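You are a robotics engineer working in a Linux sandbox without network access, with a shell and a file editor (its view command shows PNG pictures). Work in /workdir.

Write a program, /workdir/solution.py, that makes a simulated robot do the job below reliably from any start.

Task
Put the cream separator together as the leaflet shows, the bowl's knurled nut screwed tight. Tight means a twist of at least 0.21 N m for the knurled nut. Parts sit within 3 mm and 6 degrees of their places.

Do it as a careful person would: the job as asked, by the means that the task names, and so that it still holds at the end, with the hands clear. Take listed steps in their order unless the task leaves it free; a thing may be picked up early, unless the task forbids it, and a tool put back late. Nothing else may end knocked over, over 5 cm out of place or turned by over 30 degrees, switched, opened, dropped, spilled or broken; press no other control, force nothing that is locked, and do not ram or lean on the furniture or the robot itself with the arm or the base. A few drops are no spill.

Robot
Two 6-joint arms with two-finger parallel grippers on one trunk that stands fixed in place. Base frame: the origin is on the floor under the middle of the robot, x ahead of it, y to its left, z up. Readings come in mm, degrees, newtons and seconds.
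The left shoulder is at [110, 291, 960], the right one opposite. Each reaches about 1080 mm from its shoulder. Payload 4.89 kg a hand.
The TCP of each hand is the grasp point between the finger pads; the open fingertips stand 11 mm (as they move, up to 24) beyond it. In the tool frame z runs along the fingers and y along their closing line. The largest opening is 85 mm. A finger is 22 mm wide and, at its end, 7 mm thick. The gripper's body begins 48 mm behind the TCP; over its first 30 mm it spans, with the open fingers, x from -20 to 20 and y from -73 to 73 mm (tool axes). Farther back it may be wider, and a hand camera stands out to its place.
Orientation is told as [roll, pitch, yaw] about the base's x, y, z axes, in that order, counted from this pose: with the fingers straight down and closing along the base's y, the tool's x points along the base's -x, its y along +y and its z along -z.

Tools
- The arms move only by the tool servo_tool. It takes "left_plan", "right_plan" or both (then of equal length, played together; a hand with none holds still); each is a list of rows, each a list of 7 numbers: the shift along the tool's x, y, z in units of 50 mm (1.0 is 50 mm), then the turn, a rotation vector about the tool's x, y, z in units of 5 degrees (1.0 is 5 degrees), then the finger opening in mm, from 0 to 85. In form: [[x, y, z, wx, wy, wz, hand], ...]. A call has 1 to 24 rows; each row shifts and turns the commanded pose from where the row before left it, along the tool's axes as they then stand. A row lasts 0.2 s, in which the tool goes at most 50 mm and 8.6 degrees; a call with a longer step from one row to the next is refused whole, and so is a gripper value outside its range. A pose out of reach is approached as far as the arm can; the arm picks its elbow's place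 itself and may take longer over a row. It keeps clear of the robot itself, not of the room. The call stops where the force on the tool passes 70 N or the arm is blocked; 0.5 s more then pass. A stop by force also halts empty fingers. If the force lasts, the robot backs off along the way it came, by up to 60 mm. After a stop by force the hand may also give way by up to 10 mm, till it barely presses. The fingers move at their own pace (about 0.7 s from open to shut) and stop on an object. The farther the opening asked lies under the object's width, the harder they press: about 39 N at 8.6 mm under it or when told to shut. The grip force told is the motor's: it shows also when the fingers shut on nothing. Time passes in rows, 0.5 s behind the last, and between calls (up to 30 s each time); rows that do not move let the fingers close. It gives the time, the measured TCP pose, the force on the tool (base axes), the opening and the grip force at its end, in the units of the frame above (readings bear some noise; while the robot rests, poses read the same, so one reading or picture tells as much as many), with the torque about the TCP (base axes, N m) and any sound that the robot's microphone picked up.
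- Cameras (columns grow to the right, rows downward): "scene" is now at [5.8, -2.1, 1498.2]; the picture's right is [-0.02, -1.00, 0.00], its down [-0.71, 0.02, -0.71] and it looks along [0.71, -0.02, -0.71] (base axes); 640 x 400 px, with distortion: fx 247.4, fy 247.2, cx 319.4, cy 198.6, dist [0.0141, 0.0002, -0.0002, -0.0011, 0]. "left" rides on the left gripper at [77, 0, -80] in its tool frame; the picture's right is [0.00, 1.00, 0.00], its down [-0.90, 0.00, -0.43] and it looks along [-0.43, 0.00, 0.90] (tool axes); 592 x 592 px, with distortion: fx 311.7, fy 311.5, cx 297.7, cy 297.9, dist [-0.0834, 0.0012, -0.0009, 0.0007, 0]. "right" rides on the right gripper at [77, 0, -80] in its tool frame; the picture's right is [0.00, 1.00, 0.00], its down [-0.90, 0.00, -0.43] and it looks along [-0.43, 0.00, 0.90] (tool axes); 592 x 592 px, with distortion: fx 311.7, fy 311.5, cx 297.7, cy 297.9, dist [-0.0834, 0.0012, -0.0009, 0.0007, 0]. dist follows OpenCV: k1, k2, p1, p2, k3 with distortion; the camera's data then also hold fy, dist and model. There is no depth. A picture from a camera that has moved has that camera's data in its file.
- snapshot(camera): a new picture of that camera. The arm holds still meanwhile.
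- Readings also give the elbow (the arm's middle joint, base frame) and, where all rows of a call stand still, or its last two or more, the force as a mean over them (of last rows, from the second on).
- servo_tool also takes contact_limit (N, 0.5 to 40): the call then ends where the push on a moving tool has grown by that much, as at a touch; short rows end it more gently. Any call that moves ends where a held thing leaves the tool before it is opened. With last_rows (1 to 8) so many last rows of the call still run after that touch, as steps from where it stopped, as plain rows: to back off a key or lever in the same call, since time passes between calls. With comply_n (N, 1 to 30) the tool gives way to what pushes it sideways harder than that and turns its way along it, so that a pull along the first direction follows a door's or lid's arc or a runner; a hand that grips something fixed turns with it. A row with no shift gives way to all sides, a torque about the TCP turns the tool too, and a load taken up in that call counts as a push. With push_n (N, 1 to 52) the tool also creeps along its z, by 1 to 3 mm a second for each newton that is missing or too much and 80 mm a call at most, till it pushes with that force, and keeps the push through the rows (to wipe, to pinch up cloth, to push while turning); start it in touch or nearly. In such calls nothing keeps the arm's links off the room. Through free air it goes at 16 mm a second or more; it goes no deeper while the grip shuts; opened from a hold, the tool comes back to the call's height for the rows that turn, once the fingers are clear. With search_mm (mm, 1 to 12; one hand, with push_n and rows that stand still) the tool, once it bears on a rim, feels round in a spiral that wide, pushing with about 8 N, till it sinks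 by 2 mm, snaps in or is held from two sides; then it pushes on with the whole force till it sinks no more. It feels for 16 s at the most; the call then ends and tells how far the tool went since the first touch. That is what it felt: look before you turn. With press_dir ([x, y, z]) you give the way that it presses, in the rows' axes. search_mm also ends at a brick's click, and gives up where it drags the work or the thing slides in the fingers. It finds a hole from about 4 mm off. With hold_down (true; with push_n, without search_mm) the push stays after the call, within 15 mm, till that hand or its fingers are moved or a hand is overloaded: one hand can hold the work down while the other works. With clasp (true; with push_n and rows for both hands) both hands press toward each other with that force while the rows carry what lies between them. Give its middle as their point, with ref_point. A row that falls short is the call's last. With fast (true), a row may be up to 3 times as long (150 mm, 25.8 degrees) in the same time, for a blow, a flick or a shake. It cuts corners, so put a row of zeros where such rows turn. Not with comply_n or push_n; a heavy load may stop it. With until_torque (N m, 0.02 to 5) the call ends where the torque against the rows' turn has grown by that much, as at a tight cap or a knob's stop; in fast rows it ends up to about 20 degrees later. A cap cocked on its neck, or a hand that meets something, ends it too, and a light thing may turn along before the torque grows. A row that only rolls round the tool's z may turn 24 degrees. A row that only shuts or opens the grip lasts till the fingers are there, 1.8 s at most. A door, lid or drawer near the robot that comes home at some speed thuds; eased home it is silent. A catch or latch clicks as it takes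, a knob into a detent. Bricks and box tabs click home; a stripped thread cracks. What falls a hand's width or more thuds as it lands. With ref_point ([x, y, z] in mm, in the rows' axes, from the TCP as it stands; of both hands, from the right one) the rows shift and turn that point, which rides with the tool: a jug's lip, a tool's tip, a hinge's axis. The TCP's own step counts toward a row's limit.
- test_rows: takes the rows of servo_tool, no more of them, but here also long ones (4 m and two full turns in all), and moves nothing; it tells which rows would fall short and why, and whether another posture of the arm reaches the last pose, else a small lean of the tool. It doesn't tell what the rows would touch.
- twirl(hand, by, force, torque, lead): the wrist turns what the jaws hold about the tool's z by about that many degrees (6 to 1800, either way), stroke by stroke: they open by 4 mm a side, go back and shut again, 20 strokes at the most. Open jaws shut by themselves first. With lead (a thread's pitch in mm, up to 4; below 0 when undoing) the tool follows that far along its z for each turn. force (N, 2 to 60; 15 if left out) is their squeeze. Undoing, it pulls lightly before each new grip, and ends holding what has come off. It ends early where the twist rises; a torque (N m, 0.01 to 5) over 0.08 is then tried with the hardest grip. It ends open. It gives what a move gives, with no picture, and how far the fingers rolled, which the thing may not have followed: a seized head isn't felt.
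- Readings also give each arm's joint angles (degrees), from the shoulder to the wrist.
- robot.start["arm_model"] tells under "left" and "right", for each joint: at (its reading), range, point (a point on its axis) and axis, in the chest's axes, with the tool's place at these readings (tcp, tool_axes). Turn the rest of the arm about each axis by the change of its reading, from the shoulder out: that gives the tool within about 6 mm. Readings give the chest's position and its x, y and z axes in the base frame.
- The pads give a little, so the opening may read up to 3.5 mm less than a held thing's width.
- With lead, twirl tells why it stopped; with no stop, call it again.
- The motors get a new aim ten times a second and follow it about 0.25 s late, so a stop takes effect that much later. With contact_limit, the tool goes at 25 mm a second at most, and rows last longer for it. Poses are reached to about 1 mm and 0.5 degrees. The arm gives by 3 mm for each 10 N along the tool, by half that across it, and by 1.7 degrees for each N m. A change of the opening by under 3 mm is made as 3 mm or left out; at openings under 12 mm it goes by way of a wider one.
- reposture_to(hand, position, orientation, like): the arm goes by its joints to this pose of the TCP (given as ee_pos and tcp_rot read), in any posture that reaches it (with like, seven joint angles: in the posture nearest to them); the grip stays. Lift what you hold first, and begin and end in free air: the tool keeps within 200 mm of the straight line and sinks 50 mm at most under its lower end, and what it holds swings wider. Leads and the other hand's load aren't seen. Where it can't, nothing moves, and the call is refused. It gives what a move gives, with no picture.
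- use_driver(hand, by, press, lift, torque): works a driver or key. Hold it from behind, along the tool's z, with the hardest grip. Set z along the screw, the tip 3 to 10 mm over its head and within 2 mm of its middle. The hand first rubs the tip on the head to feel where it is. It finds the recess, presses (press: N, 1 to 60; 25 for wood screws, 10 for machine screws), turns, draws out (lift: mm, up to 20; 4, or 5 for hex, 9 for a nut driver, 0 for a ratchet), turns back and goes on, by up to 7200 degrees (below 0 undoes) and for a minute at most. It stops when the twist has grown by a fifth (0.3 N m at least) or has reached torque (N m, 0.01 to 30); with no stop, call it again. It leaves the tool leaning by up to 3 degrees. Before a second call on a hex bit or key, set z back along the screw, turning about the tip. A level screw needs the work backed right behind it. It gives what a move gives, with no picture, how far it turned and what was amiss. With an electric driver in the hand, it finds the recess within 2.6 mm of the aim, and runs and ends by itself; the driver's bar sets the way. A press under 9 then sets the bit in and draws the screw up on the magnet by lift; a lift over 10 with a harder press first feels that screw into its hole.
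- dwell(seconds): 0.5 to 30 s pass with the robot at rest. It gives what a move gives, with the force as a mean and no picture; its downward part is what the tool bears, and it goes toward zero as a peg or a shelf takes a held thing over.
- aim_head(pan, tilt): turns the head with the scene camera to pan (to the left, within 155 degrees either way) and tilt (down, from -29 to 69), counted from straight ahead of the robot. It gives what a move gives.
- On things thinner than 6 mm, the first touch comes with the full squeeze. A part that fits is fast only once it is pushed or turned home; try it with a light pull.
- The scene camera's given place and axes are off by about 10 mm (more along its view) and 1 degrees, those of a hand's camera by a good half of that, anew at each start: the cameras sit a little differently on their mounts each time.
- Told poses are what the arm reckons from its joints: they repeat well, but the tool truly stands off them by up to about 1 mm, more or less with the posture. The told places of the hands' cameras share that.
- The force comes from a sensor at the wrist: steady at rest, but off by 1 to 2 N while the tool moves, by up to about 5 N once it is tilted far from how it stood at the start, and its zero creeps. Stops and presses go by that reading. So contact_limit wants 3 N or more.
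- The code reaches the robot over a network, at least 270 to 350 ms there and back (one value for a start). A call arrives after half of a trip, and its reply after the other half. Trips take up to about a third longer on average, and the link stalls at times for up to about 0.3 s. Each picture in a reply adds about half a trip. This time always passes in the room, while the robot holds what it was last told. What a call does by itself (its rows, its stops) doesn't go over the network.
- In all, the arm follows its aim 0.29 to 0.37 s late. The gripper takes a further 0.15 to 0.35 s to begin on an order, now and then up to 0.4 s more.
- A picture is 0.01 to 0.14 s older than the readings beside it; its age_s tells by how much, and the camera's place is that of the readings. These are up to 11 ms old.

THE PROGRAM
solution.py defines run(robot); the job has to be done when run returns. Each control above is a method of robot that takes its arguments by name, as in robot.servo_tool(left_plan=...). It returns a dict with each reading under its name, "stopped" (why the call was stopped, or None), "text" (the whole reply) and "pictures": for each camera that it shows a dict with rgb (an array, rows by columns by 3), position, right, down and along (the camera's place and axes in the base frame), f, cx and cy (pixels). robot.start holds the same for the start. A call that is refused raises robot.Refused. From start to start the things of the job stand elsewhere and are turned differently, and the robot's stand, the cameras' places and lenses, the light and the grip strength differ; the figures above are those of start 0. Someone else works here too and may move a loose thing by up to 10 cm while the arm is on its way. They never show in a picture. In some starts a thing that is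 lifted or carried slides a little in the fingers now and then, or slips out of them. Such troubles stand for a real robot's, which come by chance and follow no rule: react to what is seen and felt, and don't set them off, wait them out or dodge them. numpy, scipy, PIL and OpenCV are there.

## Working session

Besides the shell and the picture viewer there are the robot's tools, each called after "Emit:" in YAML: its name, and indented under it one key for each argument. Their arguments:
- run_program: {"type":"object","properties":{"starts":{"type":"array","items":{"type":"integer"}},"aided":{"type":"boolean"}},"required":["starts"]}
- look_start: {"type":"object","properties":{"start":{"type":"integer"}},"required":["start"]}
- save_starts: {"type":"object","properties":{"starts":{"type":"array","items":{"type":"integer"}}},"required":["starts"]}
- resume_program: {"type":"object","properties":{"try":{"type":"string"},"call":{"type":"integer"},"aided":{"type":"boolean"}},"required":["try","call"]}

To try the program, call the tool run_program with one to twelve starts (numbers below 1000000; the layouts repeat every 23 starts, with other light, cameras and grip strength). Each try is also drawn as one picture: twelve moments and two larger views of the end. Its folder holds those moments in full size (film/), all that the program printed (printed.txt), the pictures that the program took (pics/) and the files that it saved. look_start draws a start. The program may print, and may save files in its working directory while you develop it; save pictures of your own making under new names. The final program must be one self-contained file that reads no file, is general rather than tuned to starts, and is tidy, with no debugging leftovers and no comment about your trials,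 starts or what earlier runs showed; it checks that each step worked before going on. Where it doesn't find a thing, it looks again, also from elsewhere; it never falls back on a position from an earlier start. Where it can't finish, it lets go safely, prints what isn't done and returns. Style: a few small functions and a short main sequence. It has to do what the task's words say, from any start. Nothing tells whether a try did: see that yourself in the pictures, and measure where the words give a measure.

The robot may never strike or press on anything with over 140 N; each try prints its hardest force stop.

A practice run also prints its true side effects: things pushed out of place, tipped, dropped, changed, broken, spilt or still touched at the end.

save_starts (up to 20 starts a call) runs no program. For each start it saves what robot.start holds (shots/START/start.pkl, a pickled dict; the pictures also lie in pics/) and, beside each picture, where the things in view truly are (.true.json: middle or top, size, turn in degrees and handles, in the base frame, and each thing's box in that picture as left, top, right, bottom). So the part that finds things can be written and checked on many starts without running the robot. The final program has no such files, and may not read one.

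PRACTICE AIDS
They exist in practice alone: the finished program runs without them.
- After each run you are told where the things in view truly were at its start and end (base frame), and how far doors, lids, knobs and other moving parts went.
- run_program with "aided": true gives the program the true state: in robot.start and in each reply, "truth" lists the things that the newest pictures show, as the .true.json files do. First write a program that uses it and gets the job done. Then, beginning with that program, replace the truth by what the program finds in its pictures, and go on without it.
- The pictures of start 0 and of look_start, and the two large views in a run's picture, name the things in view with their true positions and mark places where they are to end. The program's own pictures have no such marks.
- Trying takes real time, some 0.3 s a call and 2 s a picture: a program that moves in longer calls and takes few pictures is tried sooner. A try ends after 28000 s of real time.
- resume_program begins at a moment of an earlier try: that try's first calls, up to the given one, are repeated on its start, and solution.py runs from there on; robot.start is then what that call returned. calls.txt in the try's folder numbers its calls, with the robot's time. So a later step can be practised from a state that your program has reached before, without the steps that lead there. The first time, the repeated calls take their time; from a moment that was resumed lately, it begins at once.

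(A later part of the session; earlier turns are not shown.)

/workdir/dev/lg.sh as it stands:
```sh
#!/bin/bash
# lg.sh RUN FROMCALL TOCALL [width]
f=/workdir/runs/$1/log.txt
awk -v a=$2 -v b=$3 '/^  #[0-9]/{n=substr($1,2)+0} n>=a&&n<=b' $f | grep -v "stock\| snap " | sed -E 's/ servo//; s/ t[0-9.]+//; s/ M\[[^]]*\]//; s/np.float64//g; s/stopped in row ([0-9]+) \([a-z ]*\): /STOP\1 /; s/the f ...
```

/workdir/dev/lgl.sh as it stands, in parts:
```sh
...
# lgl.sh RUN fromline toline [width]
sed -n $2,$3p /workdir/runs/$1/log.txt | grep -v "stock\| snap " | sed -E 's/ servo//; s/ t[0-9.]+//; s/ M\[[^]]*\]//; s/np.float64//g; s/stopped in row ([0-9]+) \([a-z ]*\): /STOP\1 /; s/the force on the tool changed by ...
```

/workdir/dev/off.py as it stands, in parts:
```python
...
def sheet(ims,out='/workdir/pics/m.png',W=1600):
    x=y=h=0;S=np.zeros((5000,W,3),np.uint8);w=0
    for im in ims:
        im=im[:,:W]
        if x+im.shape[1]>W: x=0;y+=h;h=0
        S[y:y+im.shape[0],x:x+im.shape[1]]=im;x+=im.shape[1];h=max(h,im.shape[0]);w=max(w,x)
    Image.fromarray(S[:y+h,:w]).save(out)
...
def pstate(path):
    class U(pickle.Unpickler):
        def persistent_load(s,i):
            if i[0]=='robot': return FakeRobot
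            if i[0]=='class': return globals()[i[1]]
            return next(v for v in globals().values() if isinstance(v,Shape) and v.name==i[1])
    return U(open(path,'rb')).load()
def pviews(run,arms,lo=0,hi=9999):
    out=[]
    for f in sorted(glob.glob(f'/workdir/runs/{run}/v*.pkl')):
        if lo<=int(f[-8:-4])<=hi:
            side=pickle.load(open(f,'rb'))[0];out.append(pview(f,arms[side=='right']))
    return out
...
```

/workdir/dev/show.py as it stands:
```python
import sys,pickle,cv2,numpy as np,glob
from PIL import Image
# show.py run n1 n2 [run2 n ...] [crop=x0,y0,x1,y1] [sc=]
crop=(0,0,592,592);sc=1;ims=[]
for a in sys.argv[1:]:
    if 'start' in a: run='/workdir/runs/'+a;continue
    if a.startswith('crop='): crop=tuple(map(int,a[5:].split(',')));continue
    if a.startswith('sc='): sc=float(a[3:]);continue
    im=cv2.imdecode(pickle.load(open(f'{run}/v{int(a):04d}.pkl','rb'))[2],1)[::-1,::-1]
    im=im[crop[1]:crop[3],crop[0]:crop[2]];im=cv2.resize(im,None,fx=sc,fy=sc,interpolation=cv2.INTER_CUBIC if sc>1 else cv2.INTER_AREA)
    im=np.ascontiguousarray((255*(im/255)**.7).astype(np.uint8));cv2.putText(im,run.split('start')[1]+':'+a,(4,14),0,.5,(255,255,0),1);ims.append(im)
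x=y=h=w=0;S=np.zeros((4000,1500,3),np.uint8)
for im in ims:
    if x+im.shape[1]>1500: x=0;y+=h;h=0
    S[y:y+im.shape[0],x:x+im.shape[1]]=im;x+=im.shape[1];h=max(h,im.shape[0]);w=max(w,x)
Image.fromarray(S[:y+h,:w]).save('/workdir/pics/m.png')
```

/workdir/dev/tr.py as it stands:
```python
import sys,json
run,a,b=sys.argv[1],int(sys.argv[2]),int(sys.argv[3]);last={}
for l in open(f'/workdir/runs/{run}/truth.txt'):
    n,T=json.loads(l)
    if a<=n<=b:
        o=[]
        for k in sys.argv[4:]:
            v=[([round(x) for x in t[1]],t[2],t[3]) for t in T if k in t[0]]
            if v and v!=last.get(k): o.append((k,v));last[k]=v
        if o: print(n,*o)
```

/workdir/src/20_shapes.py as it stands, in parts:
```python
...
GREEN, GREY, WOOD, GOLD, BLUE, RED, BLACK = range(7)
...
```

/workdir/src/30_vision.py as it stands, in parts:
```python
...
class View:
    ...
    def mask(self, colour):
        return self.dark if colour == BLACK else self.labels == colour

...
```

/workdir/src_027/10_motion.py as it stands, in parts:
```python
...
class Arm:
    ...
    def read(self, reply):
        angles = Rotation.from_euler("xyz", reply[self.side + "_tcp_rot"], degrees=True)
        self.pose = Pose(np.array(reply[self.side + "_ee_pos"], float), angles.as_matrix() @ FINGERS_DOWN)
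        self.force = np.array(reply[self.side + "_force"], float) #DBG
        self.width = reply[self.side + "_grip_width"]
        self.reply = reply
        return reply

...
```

```bash
cd /workdir; dev/lg.sh 027_start15 352 380 200; python3 dev/tr.py 027_start15 255 400 nut hood | tail -22; ls runs/027_start15/v0[23]*.pkl | sed 's/.*v0//; s/.pkl//' | tr '\n' ' '
```

```text
  #352 r [749.7,49.6,950.8] [-0.1,0.3,29.7] F[0.9,-0.2,0.6] w31.2 g29.6 {cl: 10}  
hold knurled nut [ 0.59  0.27 -0.83] [ 0.33 -0.55 -0.  ] 0.56 1.0 0.87
  guide housing [0.2  0.18 0.  ] 0.82 0.69
  #354 r [748.8,48.5,946.0] [-0.5,0.5,30.2] F[1.5,-1.1,1.0] w31.2 g29.7 {cl: 8}  
  #355 r [749.5,48.9,935.0] [-0.5,0.5,30.2] F[1.0,0.0,1.5] w31.2 g29.8 {cl: 4}  
put knurled nut [750.67  49.33 909.09] over seat -3.7 short -4 [1.  0.  1.5]
  #356 r [749.6,48.9,935.0] [-0.3,1.0,30.2] F[1.5,-0.4,1.3] w45.6 g0.0   
  #357 r [749.7,48.9,950.2] [-0.3,1.0,30.2] F[0.6,-0.4,1.0] w45.6 g0.2   
  #358 r [749.4,48.6,980.1] [-0.3,0.8,30.2] F[1.2,-1.3,1.1] w85.0 g0.1   
  #359 r [749.3,48.6,980.0] [-0.3,0.8,30.2] F[1.7,-1.2,0.9] w85.0 g0.0   
sits knurled nut [ 0.19  0.03 -5.58] [-0.91  0.99  0.  ] 0.25 0.92 1.0
  #361 r [750.4,49.0,975.3] [0.0,0.1,114.2] F[1.2,-1.2,1.5] w85.0 g0.1   
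sits knurled nut [ 0.16 -0.61 -4.94] [-3.04 -0.22 -0.02] 0.36 0.92 1.0
=== install knurled nut state at call 362
tighten right 34.24 [  0. -58.  -0.]
  #363 r [698.4,15.5,890.3] [0.3,-58.2,34.0] F[1.6,0.8,0.4] w85.0 g0.0   
  #364 r [698.0,14.1,882.7] [0.2,-58.2,34.1] F[1.7,1.0,0.0] w85.0 g0.1 {cl: 10}  
  #365 r [744.7,45.1,848.9] [-0.5,-57.9,34.7] F[1.1,-0.3,0.7] w85.0 g0.1 {cl: 5}  
  #366 r [744.0,46.2,849.1] [-0.5,-57.9,34.7] F[1.4,0.0,0.8] w85.0 g0.1 {cl: 8}  
  #367 r [743.8,45.3,849.4] [0.3,-58.2,34.1] F[1.6,0.7,0.1] w85.0 g0.1 {cl: 8}  
  #368 r [743.9,45.4,849.3] [0.7,-57.7,33.7] F[0.9,0.7,0.1] w67.1 g30.3   
  #369 l [749.2,48.3,978.8] [0.0,0.1,-28.5] F[1.4,-0.9,-0.7] w84.6 g0.1   
  #370 l [750.5,48.8,974.1] [0.0,0.1,-28.5] F[1.7,-0.9,0.1] w84.6 g0.0 {cl: 10}  
nut [750.85  48.63 911.91] [ 1.4  -0.25 -0.  ] 0.21 0.07 False
  #372 l [750.6,48.7,974.1] [0.0,0.1,-28.0] F[1.5,-1.1,-0.3] w48.0 g0.1   
  #373 l [750.2,48.6,939.4] [0.2,-0.3,-28.5] F[1.1,-1.0,0.2] w48.0 g0.1 {cl: 6}  
  #374 twirl l [748.8,44.7,942.9] [-0.1,-0.4,-28.5] F[1.3,-1.1,-0.3] w0.0 g24.3 {'hand': 'left','by': 840,'lead': 1.5,'torque': 0.35} the jaws are shut,and hold nothing ['fingers rolled: 0.0','strokes
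  #375 l [748.9,44.7,962.8] [-0.2,-0.2,-28.5] F[0.8,-1.2,-0.5] w51.5 g0.1   
  #376 l [750.6,48.8,974.4] [-0.2,-0.2,-28.0] F[0.8,-1.0,-1.1] w85.0 g0.0   
nut [749.84  48.66 909.51] [ 0.32 -0.15  0.  ] 0.14 0.08 False
  #378 l [750.5,48.6,974.3] [-0.2,-0.2,-28.0] F[0.5,-1.0,-1.3] w47.2 g0.1   
  #379 l [750.1,48.9,939.0] [0.3,0.1,-28.5] F[1.3,-0.4,0.4] w47.2 g0.1 {cl: 6}  
  #380 twirl l [749.4,46.2,942.8] [0.0,0.0,-28.6] F[1.1,-0.5,-0.1] w0.0 g24.2 {'hand': 'left','by': 840,'lead': 1.5,'torque': 0.35} the grip shut on nothing ['fingers rolled: 0.0','strokes: 0']
256 ('hood', [([750, 50, 954], 0, -67.0)])
264 ('hood', [([750, 50, 875], 0, -68.0)])
337 ('hood', [([749, 50, 875], 0, -62.0)])
350 ('hood', [([750, 50, 875], 0, -62.0)])
371 ('hood', [([750, 50, 876], 0, -62.0)])
377 ('hood', [([752, 51, 876], 5, -62.0)])
383 ('hood', [([752, 51, 876], 5, -63.0)])
389 ('hood', [([752, 51, 877], 6, -63.0)])
395 ('hood', [([752, 51, 877], 6, -64.0)])
200 203 213 216 218 220 222 224 229 238 240 242 245 253 256 264 267 272 280 282 284 287 292 295 302 304 306 313 315 317 323 325 327 337 339 341 345 350 353 360 362 371 377 383 389 395 
```

```bash
cd /workdir; python3 dev/show.py 027_start15 256 272 287 295 302 304 313 350 360 371 377 383 crop=216,186,376,346 sc=2.3
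```

```text
(no output)
```

View /workdir/pics/m.png

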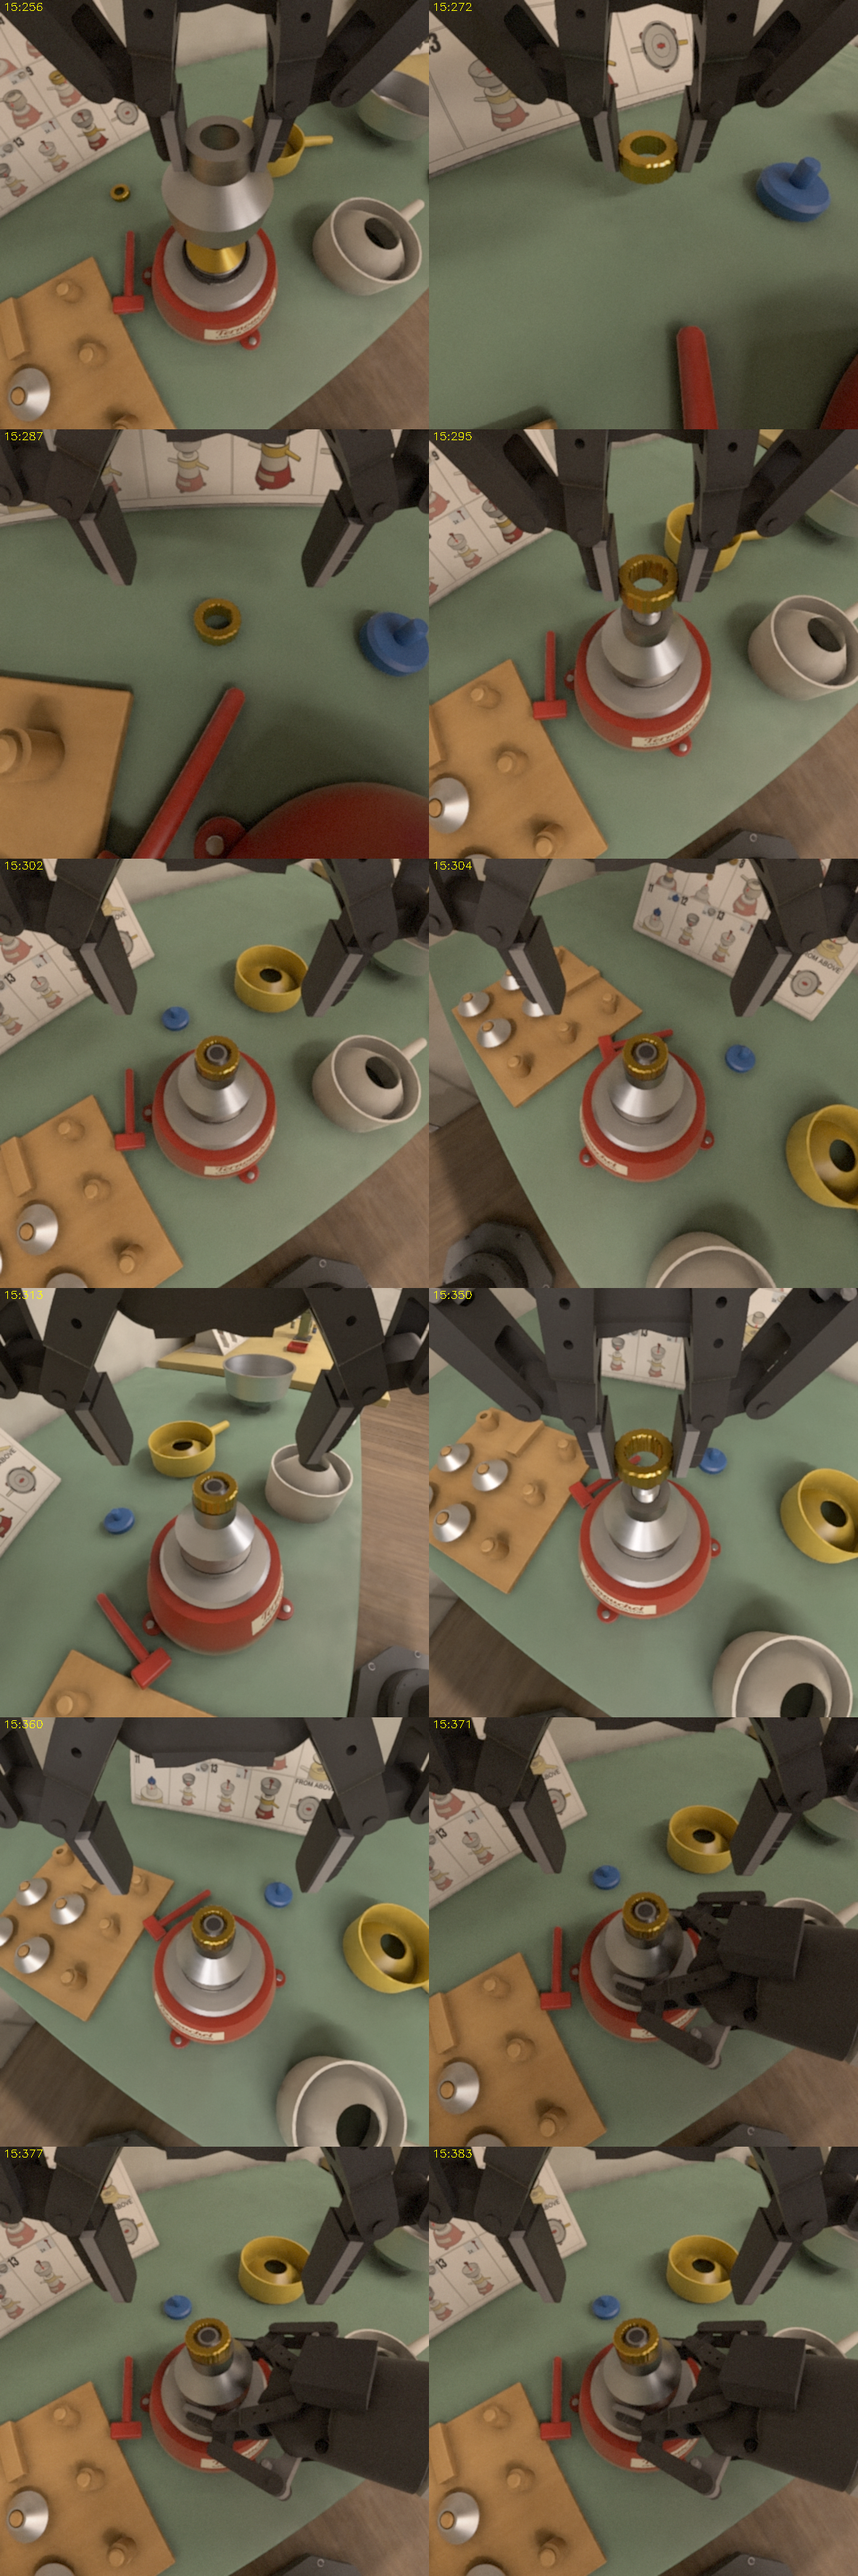

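```bash
cd /workdir; grep -h "^put knurled" runs/02[1-7]*/log.txt | sed 's/.*over seat//' | awk '{print $1}' | sort -n | tr '\n' ' '; echo; grep -h "^spot knurled" runs/02[5-7]*/log.txt | awk '{print $(NF-2)}' | tr '\n' ' '; python3 - <<'E'
exec(open('/workdir/dev/off.py').read())
arms,bench,_=pstate('/workdir/runs/027_start15/state_0035.pkl')
ims=[]
for n,c in ((267,None),(272,None),(287,None),(292,None),(295,None),(350,None)):
    v=pviews('027_start15',arms,n,n)[0]
    m=ndimage.binary_closing(v.mask(GOLD),np.ones((5,5)));lab,k=ndimage.label(m)
    cs=[np.argwhere(lab==i+1) for i in range(k)];cs=[c for c in cs if len(c)>600];c=min(cs,key=lambda c:np.linalg.norm(c.mean(0)-[340,296])).mean(0).astype(int)
    im=v.rgb[c[0]-52:c[0]+52,c[1]-52:c[1]+52][::-1,::-1]
    ims.append((255*(cv2.resize(im,None,fx=4.5,fy=4.5,interpolation=cv2.INTER_CUBIC)/255)**.6).astype(np.uint8))
sheet(ims,W=1450)
E
```

```text
-4.1 -4.0 -3.7 -0.7 -0.2 -0.2 -0.1 -0.1 -0.0 0.0 0.1 0.1 0.2 0.2 0.2 0.2 0.3 0.3 0.3 0.4 0.4 0.5 0.5 0.6 0.6 0.6 0.8 1.0 1.1 
0.88 0.88 0.7 0.91 0.93 0.84 0.78 0.85 0.82 0.88 0.87 0.76 0.94 0.69 0.55 0.58 0.82 
```

View /workdir/pics/m.png

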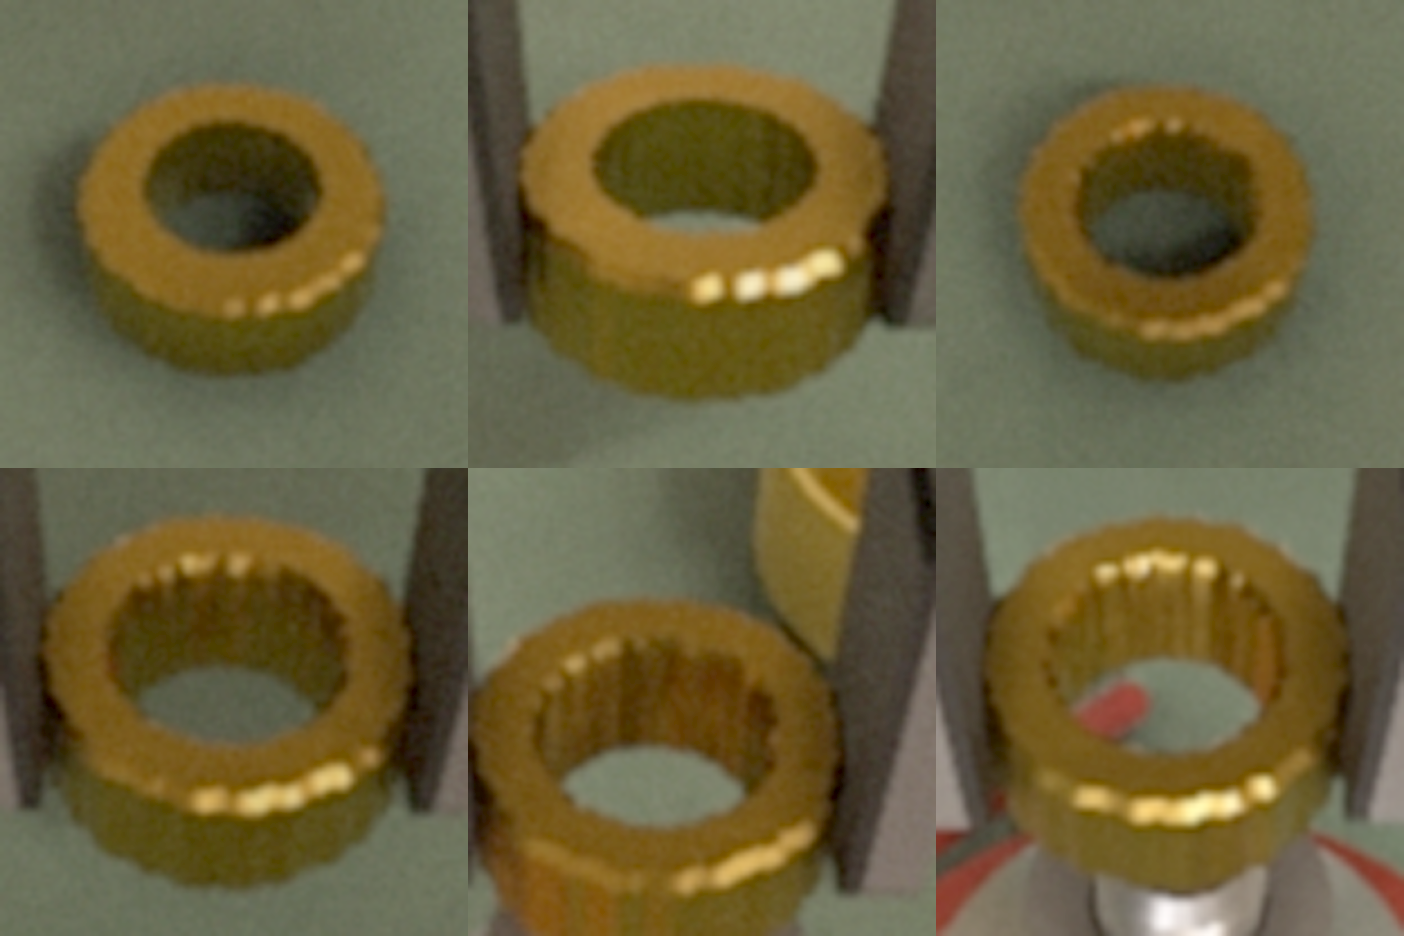

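```bash
cd /workdir; cat runs/027_start17/printed.txt | sort | uniq -c; grep -n "MISHAP\|DROP\|FOUND\|TRUE\|located\|plan \|nudge" runs/027_start17/log.txt | sed -E 's/np.float64//g; s/ M\[[^]]*\]//' | cut -c1-200 | sed -n 1,50p
```

```text
      2 FAILED cone disc
      5 Mishap: the hand lost its load or did not get through
     21 Mishap: the hand lost its load or met something on its way down
      1 Mishap: there is no way to take the knurled nut
      1 The separator is put together.
66:plan bowl base left 0 49.99999999999999 [ 0. -6.  0.] -> -29.861697412362325 [-0. -6. -0.] [800.36  50.22 833.  ] 0 cost 9 17.6
79:DROP bowl base 0.88 [789.11 108.06 916.48]
81:MISHAP the hand lost its load or did not get through
101:located bowl base [955.69 147.1  760.9 ] 109 [977.12 179.99 774.36] 0.48 0.58 1.0
102:FOUND bowl base [([955.7, 147.1, 760.9], 109)] cpu 20
103:TRUE [([955.0, 146.0, 762.0], 110, 147.0)]
105:plan bowl base right 109 -123.10766689550455 [-1.45 38.92 -0.  ] -> 29.999999999999986 [ -0. -60.  -0.] [ 833.76 -283.6   753.9 ] 10 cost 79 17.6
128:FOUND bowl base [([834.3, -285.1, 781.5], 0)] cpu 3
129:TRUE [([834.0, -286.0, 781.0], 0, -55.0)]
131:plan bowl base right 0 9.999999999999996 [0. 0. 0.] -> 30.138302587637703 [ 0.  0. -0.] [800.36  50.22 833.  ] 0 cost 3 17.6
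156:plan rubber seal left 0 -2.220446049250313e-15 [-15.   0.   0.] -> -19.861697412362343 [-15.  -0.   0.] [800.36  50.22 843.  ] 0 cost 14 6
171:DROP rubber seal 0.12 [846.92 312.39 823.38]
173:MISHAP the hand lost its load or did not get through
184:FOUND rubber seal [([857.3, 359.7, 766.0], 0)] cpu 2
185:TRUE [([857.0, 359.0, 766.0], 0, -86.0)]
187:plan rubber seal left 0 -10.0 [15. -0. -0.] -> -29.861697412362332 [15. -0. -0.] [800.36  50.22 843.  ] 0 cost 17 6
215:plan cone disc left 0 -10.00000000000001 [0. 0. 0.] -> -29.861697412362343 [ 0.  0. -0.] [800.36  50.22 847.7 ] 0 cost 0 56
228:DROP cone disc 0.26 [784.38 224.61 858.37]
230:MISHAP the hand lost its load or did not get through
242:located cone disc [772.04 207.86 748.17] 178 [771.75 207.97 756.91] 0.73 1.0 1.0
243:FOUND cone disc [([772.0, 207.9, 748.2], 178), ([694.6, 264.3, 770.8], 0)] cpu 10
244:TRUE [([694.0, 264.0, 771.0], 0, -85.0), ([687.0, 349.0, 771.0], 0, -85.0), ([680.0, 433.0, 771.0], 0, -85.0), ([780.0, 272.0, 801.0], 1, -86.0), ([772.0, 356.0, 771.0], 0, -85.0), ([765.0, 441.0,
246:plan cone disc right 178 -83.82643139042156 [ 1.85 19.08 -0.  ] -> 6.173568609578444 [ 1.85 19.08 -0.  ] [ 839.89 -280.29  758.93] 178 cost 201 56.0
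274:located cone disc [ 841.23 -279.81  748.57] 178 [ 840.98 -279.94  757.32] 0.71 1.0 1.0
275:FOUND cone disc [([841.2, -279.8, 748.6], 178), ([694.6, 264.3, 770.8], 0)] cpu 8
276:TRUE [([694.0, 264.0, 771.0], 0, -85.0), ([687.0, 349.0, 771.0], 0, -85.0), ([680.0, 433.0, 771.0], 0, -85.0), ([841.0, -280.0, 749.0], 180, 145.0), ([772.0, 356.0, 771.0], 0, -85.0), ([765.0, 441
278:plan cone disc right 178 -86.97144447987819 [ 2.05 60.75 -0.  ] -> 9.999999999999991 [  0. -60.   0.] [ 872.54 -521.32  788.03] 60 cost 90 56.0
302:located cone disc [ 922.58 -518.54  749.11] 179 [ 922.42 -518.55  757.86] 0.68 0.97 1.0
303:FOUND cone disc [([922.6, -518.5, 749.1], 179), ([694.6, 264.3, 770.8], 0)] cpu 10
304:TRUE [([694.0, 264.0, 771.0], 0, -85.0), ([687.0, 349.0, 771.0], 0, -85.0), ([680.0, 433.0, 771.0], 0, -85.0), ([922.0, -519.0, 749.0], 180, -136.0), ([772.0, 356.0, 771.0], 0, -85.0), ([765.0, 44
306:plan cone disc right 179 -157.23684265693717 [ 0.46 71.    0.  ] -> 95.00000000000001 [ -0. -60.  -0.] [ 880.58 -406.68  787.89] 50 cost 90 56.0
310:MISHAP the hand lost its load or met something on its way down
330:plan cone disc right 179 -157.23684265693717 [ 0.46 71.    0.  ] -> 95.00000000000001 [ -0. -60.  -0.] [ 880.58 -406.68  787.89] 50 cost 90 56.0
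335:MISHAP the hand lost its load or met something on its way down
355:plan cone disc right 179 -157.23684265693717 [ 0.46 71.    0.  ] -> 95.00000000000001 [ -0. -60.  -0.] [ 880.58 -406.68  787.89] 50 cost 90 56.0
360:MISHAP the hand lost its load or met something on its way down
380:plan cone disc right 179 -157.23684265693717 [ 0.46 71.    0.  ] -> 95.00000000000001 [ -0. -60.  -0.] [ 880.58 -406.68  787.89] 50 cost 90 56.0
385:MISHAP the hand lost its load or met something on its way down
405:plan cone disc right 179 -157.23684265693717 [ 0.46 71.    0.  ] -> 95.00000000000001 [ -0. -60.  -0.] [ 880.58 -406.68  787.89] 50 cost 90 56.0
410:MISHAP the hand lost its load or met something on its way down
430:plan cone disc right 179 -157.23684265693717 [ 0.46 71.    0.  ] -> 95.00000000000001 [ -0. -60.  -0.] [ 880.58 -406.68  787.89] 50 cost 90 56.0
435:MISHAP the hand lost its load or met something on its way down
455:plan cone disc right 179 -157.23684265693717 [ 0.46 71.    0.  ] -> 95.00000000000001 [ -0. -60.  -0.] [ 880.58 -406.68  787.89] 50 cost 90 56.0
460:MISHAP the hand lost its load or met something on its way down
480:plan cone disc right 179 -157.23684265693717 [ 0.46 71.    0.  ] -> 95.00000000000001 [ -0. -60.  -0.] [ 880.58 -406.68  787.89] 50 cost 90 56.0
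485:MISHAP the hand lost its load or met something on its way down
505:plan cone disc right 179 -157.23684265693717 [ 0.46 71.    0.  ] -> 95.00000000000001 [ -0. -60.  -0.] [ 880.58 -406.68  787.89] 50 cost 90 56.0
510:MISHAP the hand lost its load or met something on its way down
532:plan cone disc right 179 -157.23684265693717 [ 0.46 71.    0.  ] -> 15.000000000000018 [ -0. -60.  -0.] [ 873.53 -521.73  787.89] 50 cost 85 56.0
537:MISHAP the hand lost its load or met something on its way down
```

```bash
cd /workdir; dev/lg.sh 027_start1 291 304 170; cat dev/t_why.py; python3 dev/show.py 027_start1 287 289 291 sc=0.8
```

```text
  strays [([622.0,394.0,759.0],93)]
  locate [(88,(0.46)),(100,(0.38)),(70,(0.31)),(117,(0.26)),(104,(0.26)),(81,(0.25)),(128,(0.23)),(91,(0.22))]
located tap peg [635.61 396.27 757.19] 88 [695.45 399.7  754.62] 0.46 0.75 1.02
FOUND tap peg [([635.6,396.3,757.2],88)] cpu 9
TRUE [([636.0,396.0,756.0],90,-86.0)]
=== found state at call 291
nudge tap peg left -2.36 [0. 0. 0.] [557.32 406.95 773.62] [655.61 406.95 773.62]
  #292 l [557.1,407.1,829.2] [0.1,0.2,-2.5] F[-0.6,0.5,-0.1] w0.0 g19.7   
  #293 l [557.3,407.2,824.3] [0.2,0.2,-2.4] F[-0.1,0.0,0.7] w0.0 g19.1 {cl: 10}  
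  #294 l [557.6,406.7,773.0] [-0.2,-0.4,-2.4] F[0.6,0.3,0.2] w0.0 g19.4 {cl: 4}  
  #295 l [648.8,408.0,772.7] [-0.2,0.0,-2.1] F[-2.5,0.9,1.0] w0.0 g19.3 {cl: 8}  
  #296 l [654.9,408.4,772.9] [-0.3,0.0,-2.1] F[-3.2,1.4,1.2] w0.0 g19.3 {cl: 8}  
  #297 l [651.3,407.5,833.3] [-0.2,-0.1,-2.1] F[0.3,-0.2,0.3] w0.0 g19.3   
  #298 l [640.4,416.1,922.2] [-0.4,-15.0,-102.1] F[0.1,1.4,0.1] w85.3 g0.1   
  #300 l [615.1,396.8,922.4] [0.0,-15.1,-2.6] F[0.0,0.7,0.3] w85.3 g0.0   
  #302 l [638.5,376.4,922.1] [0.0,-15.1,97.8] F[-0.4,-0.7,0.7] w85.3 g0.0   
  strays [([683.0,391.0,760.0],46)]
  locate [(52,(0.24)),(129,(0.24)),(150,(0.22)),(133,(0.21)),(89,(0.17)),(31,(0.16)),(152,(0.16)),(150,(0.15))]
located tap peg [691.84 387.61 755.41] 52 [738.74 383.01 718.27] 0.24 0.65 1.0
  #304 l [500.4,480.5,1113.3] [-0.3,0.2,0.0] F[0.2,0.2,0.0] w85.3 g0.0   
from dry import *
import collections
def load(run,n,name,p=None):
    arms,bench=state(run,n);K=Kin(arms,bench)
    for a in arms: a.robot=K;a.hold=None
    bench.tried=[];shape=next(s for s in COUNTS if s.name==name)
    ts=[x for x in bench.loose if x.shape is shape];thing=max(ts,key=lambda x:x.fallen) if p is None else min(ts,key=lambda x:apart(x.middle,p))
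    return arms,bench,thing,next(s for s in BOWL+TOWER if s.shape is shape)
def why(arms,bench,thing):
    C=collections.Counter();ok=[]
    for cost,grip,tool in grasps(thing):
        for arm in arms:
            if strain(arm,tool,45)==np.inf: C['strain']+=1;continue
            pts=hull(grip.width+grip.play);W=tool.apply(pts)
            if W[pts[:,2]<-30][:,2].min()-TABLE<1.5: C['table']+=1;continue
            if bench.clearance(arm.links(tool))-55<1.5: C['links']+=1;continue
            if bench.clearance(W,thing)<1.5:
                g={'leaflet':np.maximum(bench.off_leaflet(W),W[:,2]-LEAFLET).min(),'board':np.maximum(bench.lookup(bench.to_board,W),W[:,2]-BOARD).min() if thing.skin[:,2].min()<BOARD-3 else 99}
                for t in bench.things+bench.stands:
                    if t is not thing: g[t.shape.name]=min(g.get(t.shape.name,99),t.shape.distance(t.pose.inverse().apply(W)).min())
                k=min(g,key=g.get);C[k if g[k]<1.5 else 'pipe/wall']+=1;continue
            plan=Plan(arm,thing,grip,tool.inverse()@thing.pose,None,0)
            if hindrance(plan,bench,thing.pose)==np.inf: C['rise']+=1;continue
            ok.append((arm.side[0],round(cost),grip.width,arm.yaw_and_lean(tool)))
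    print(thing.shape.name,thing.middle,round(thing.tilt),'hd',round(heading(thing.pose.R[:,2])),'housing',bench.housing.pose.p[:2].round(),dict(C),'ok',len(ok),sorted(ok,key=lambda o:o[1])[:2])
if __name__=='__main__':
  for a in sys.argv[1:]:
    r,n,name=a.split(':');arms,bench,thing,seat=load(r if '_' in r else '022_start'+r,int(n),name);why(arms,bench,thing);out=[]
    plan=bring(arms,bench,thing,seat,out);print('   ',' | '.join(out),'OK' if plan else 'NO',flush=True)
```

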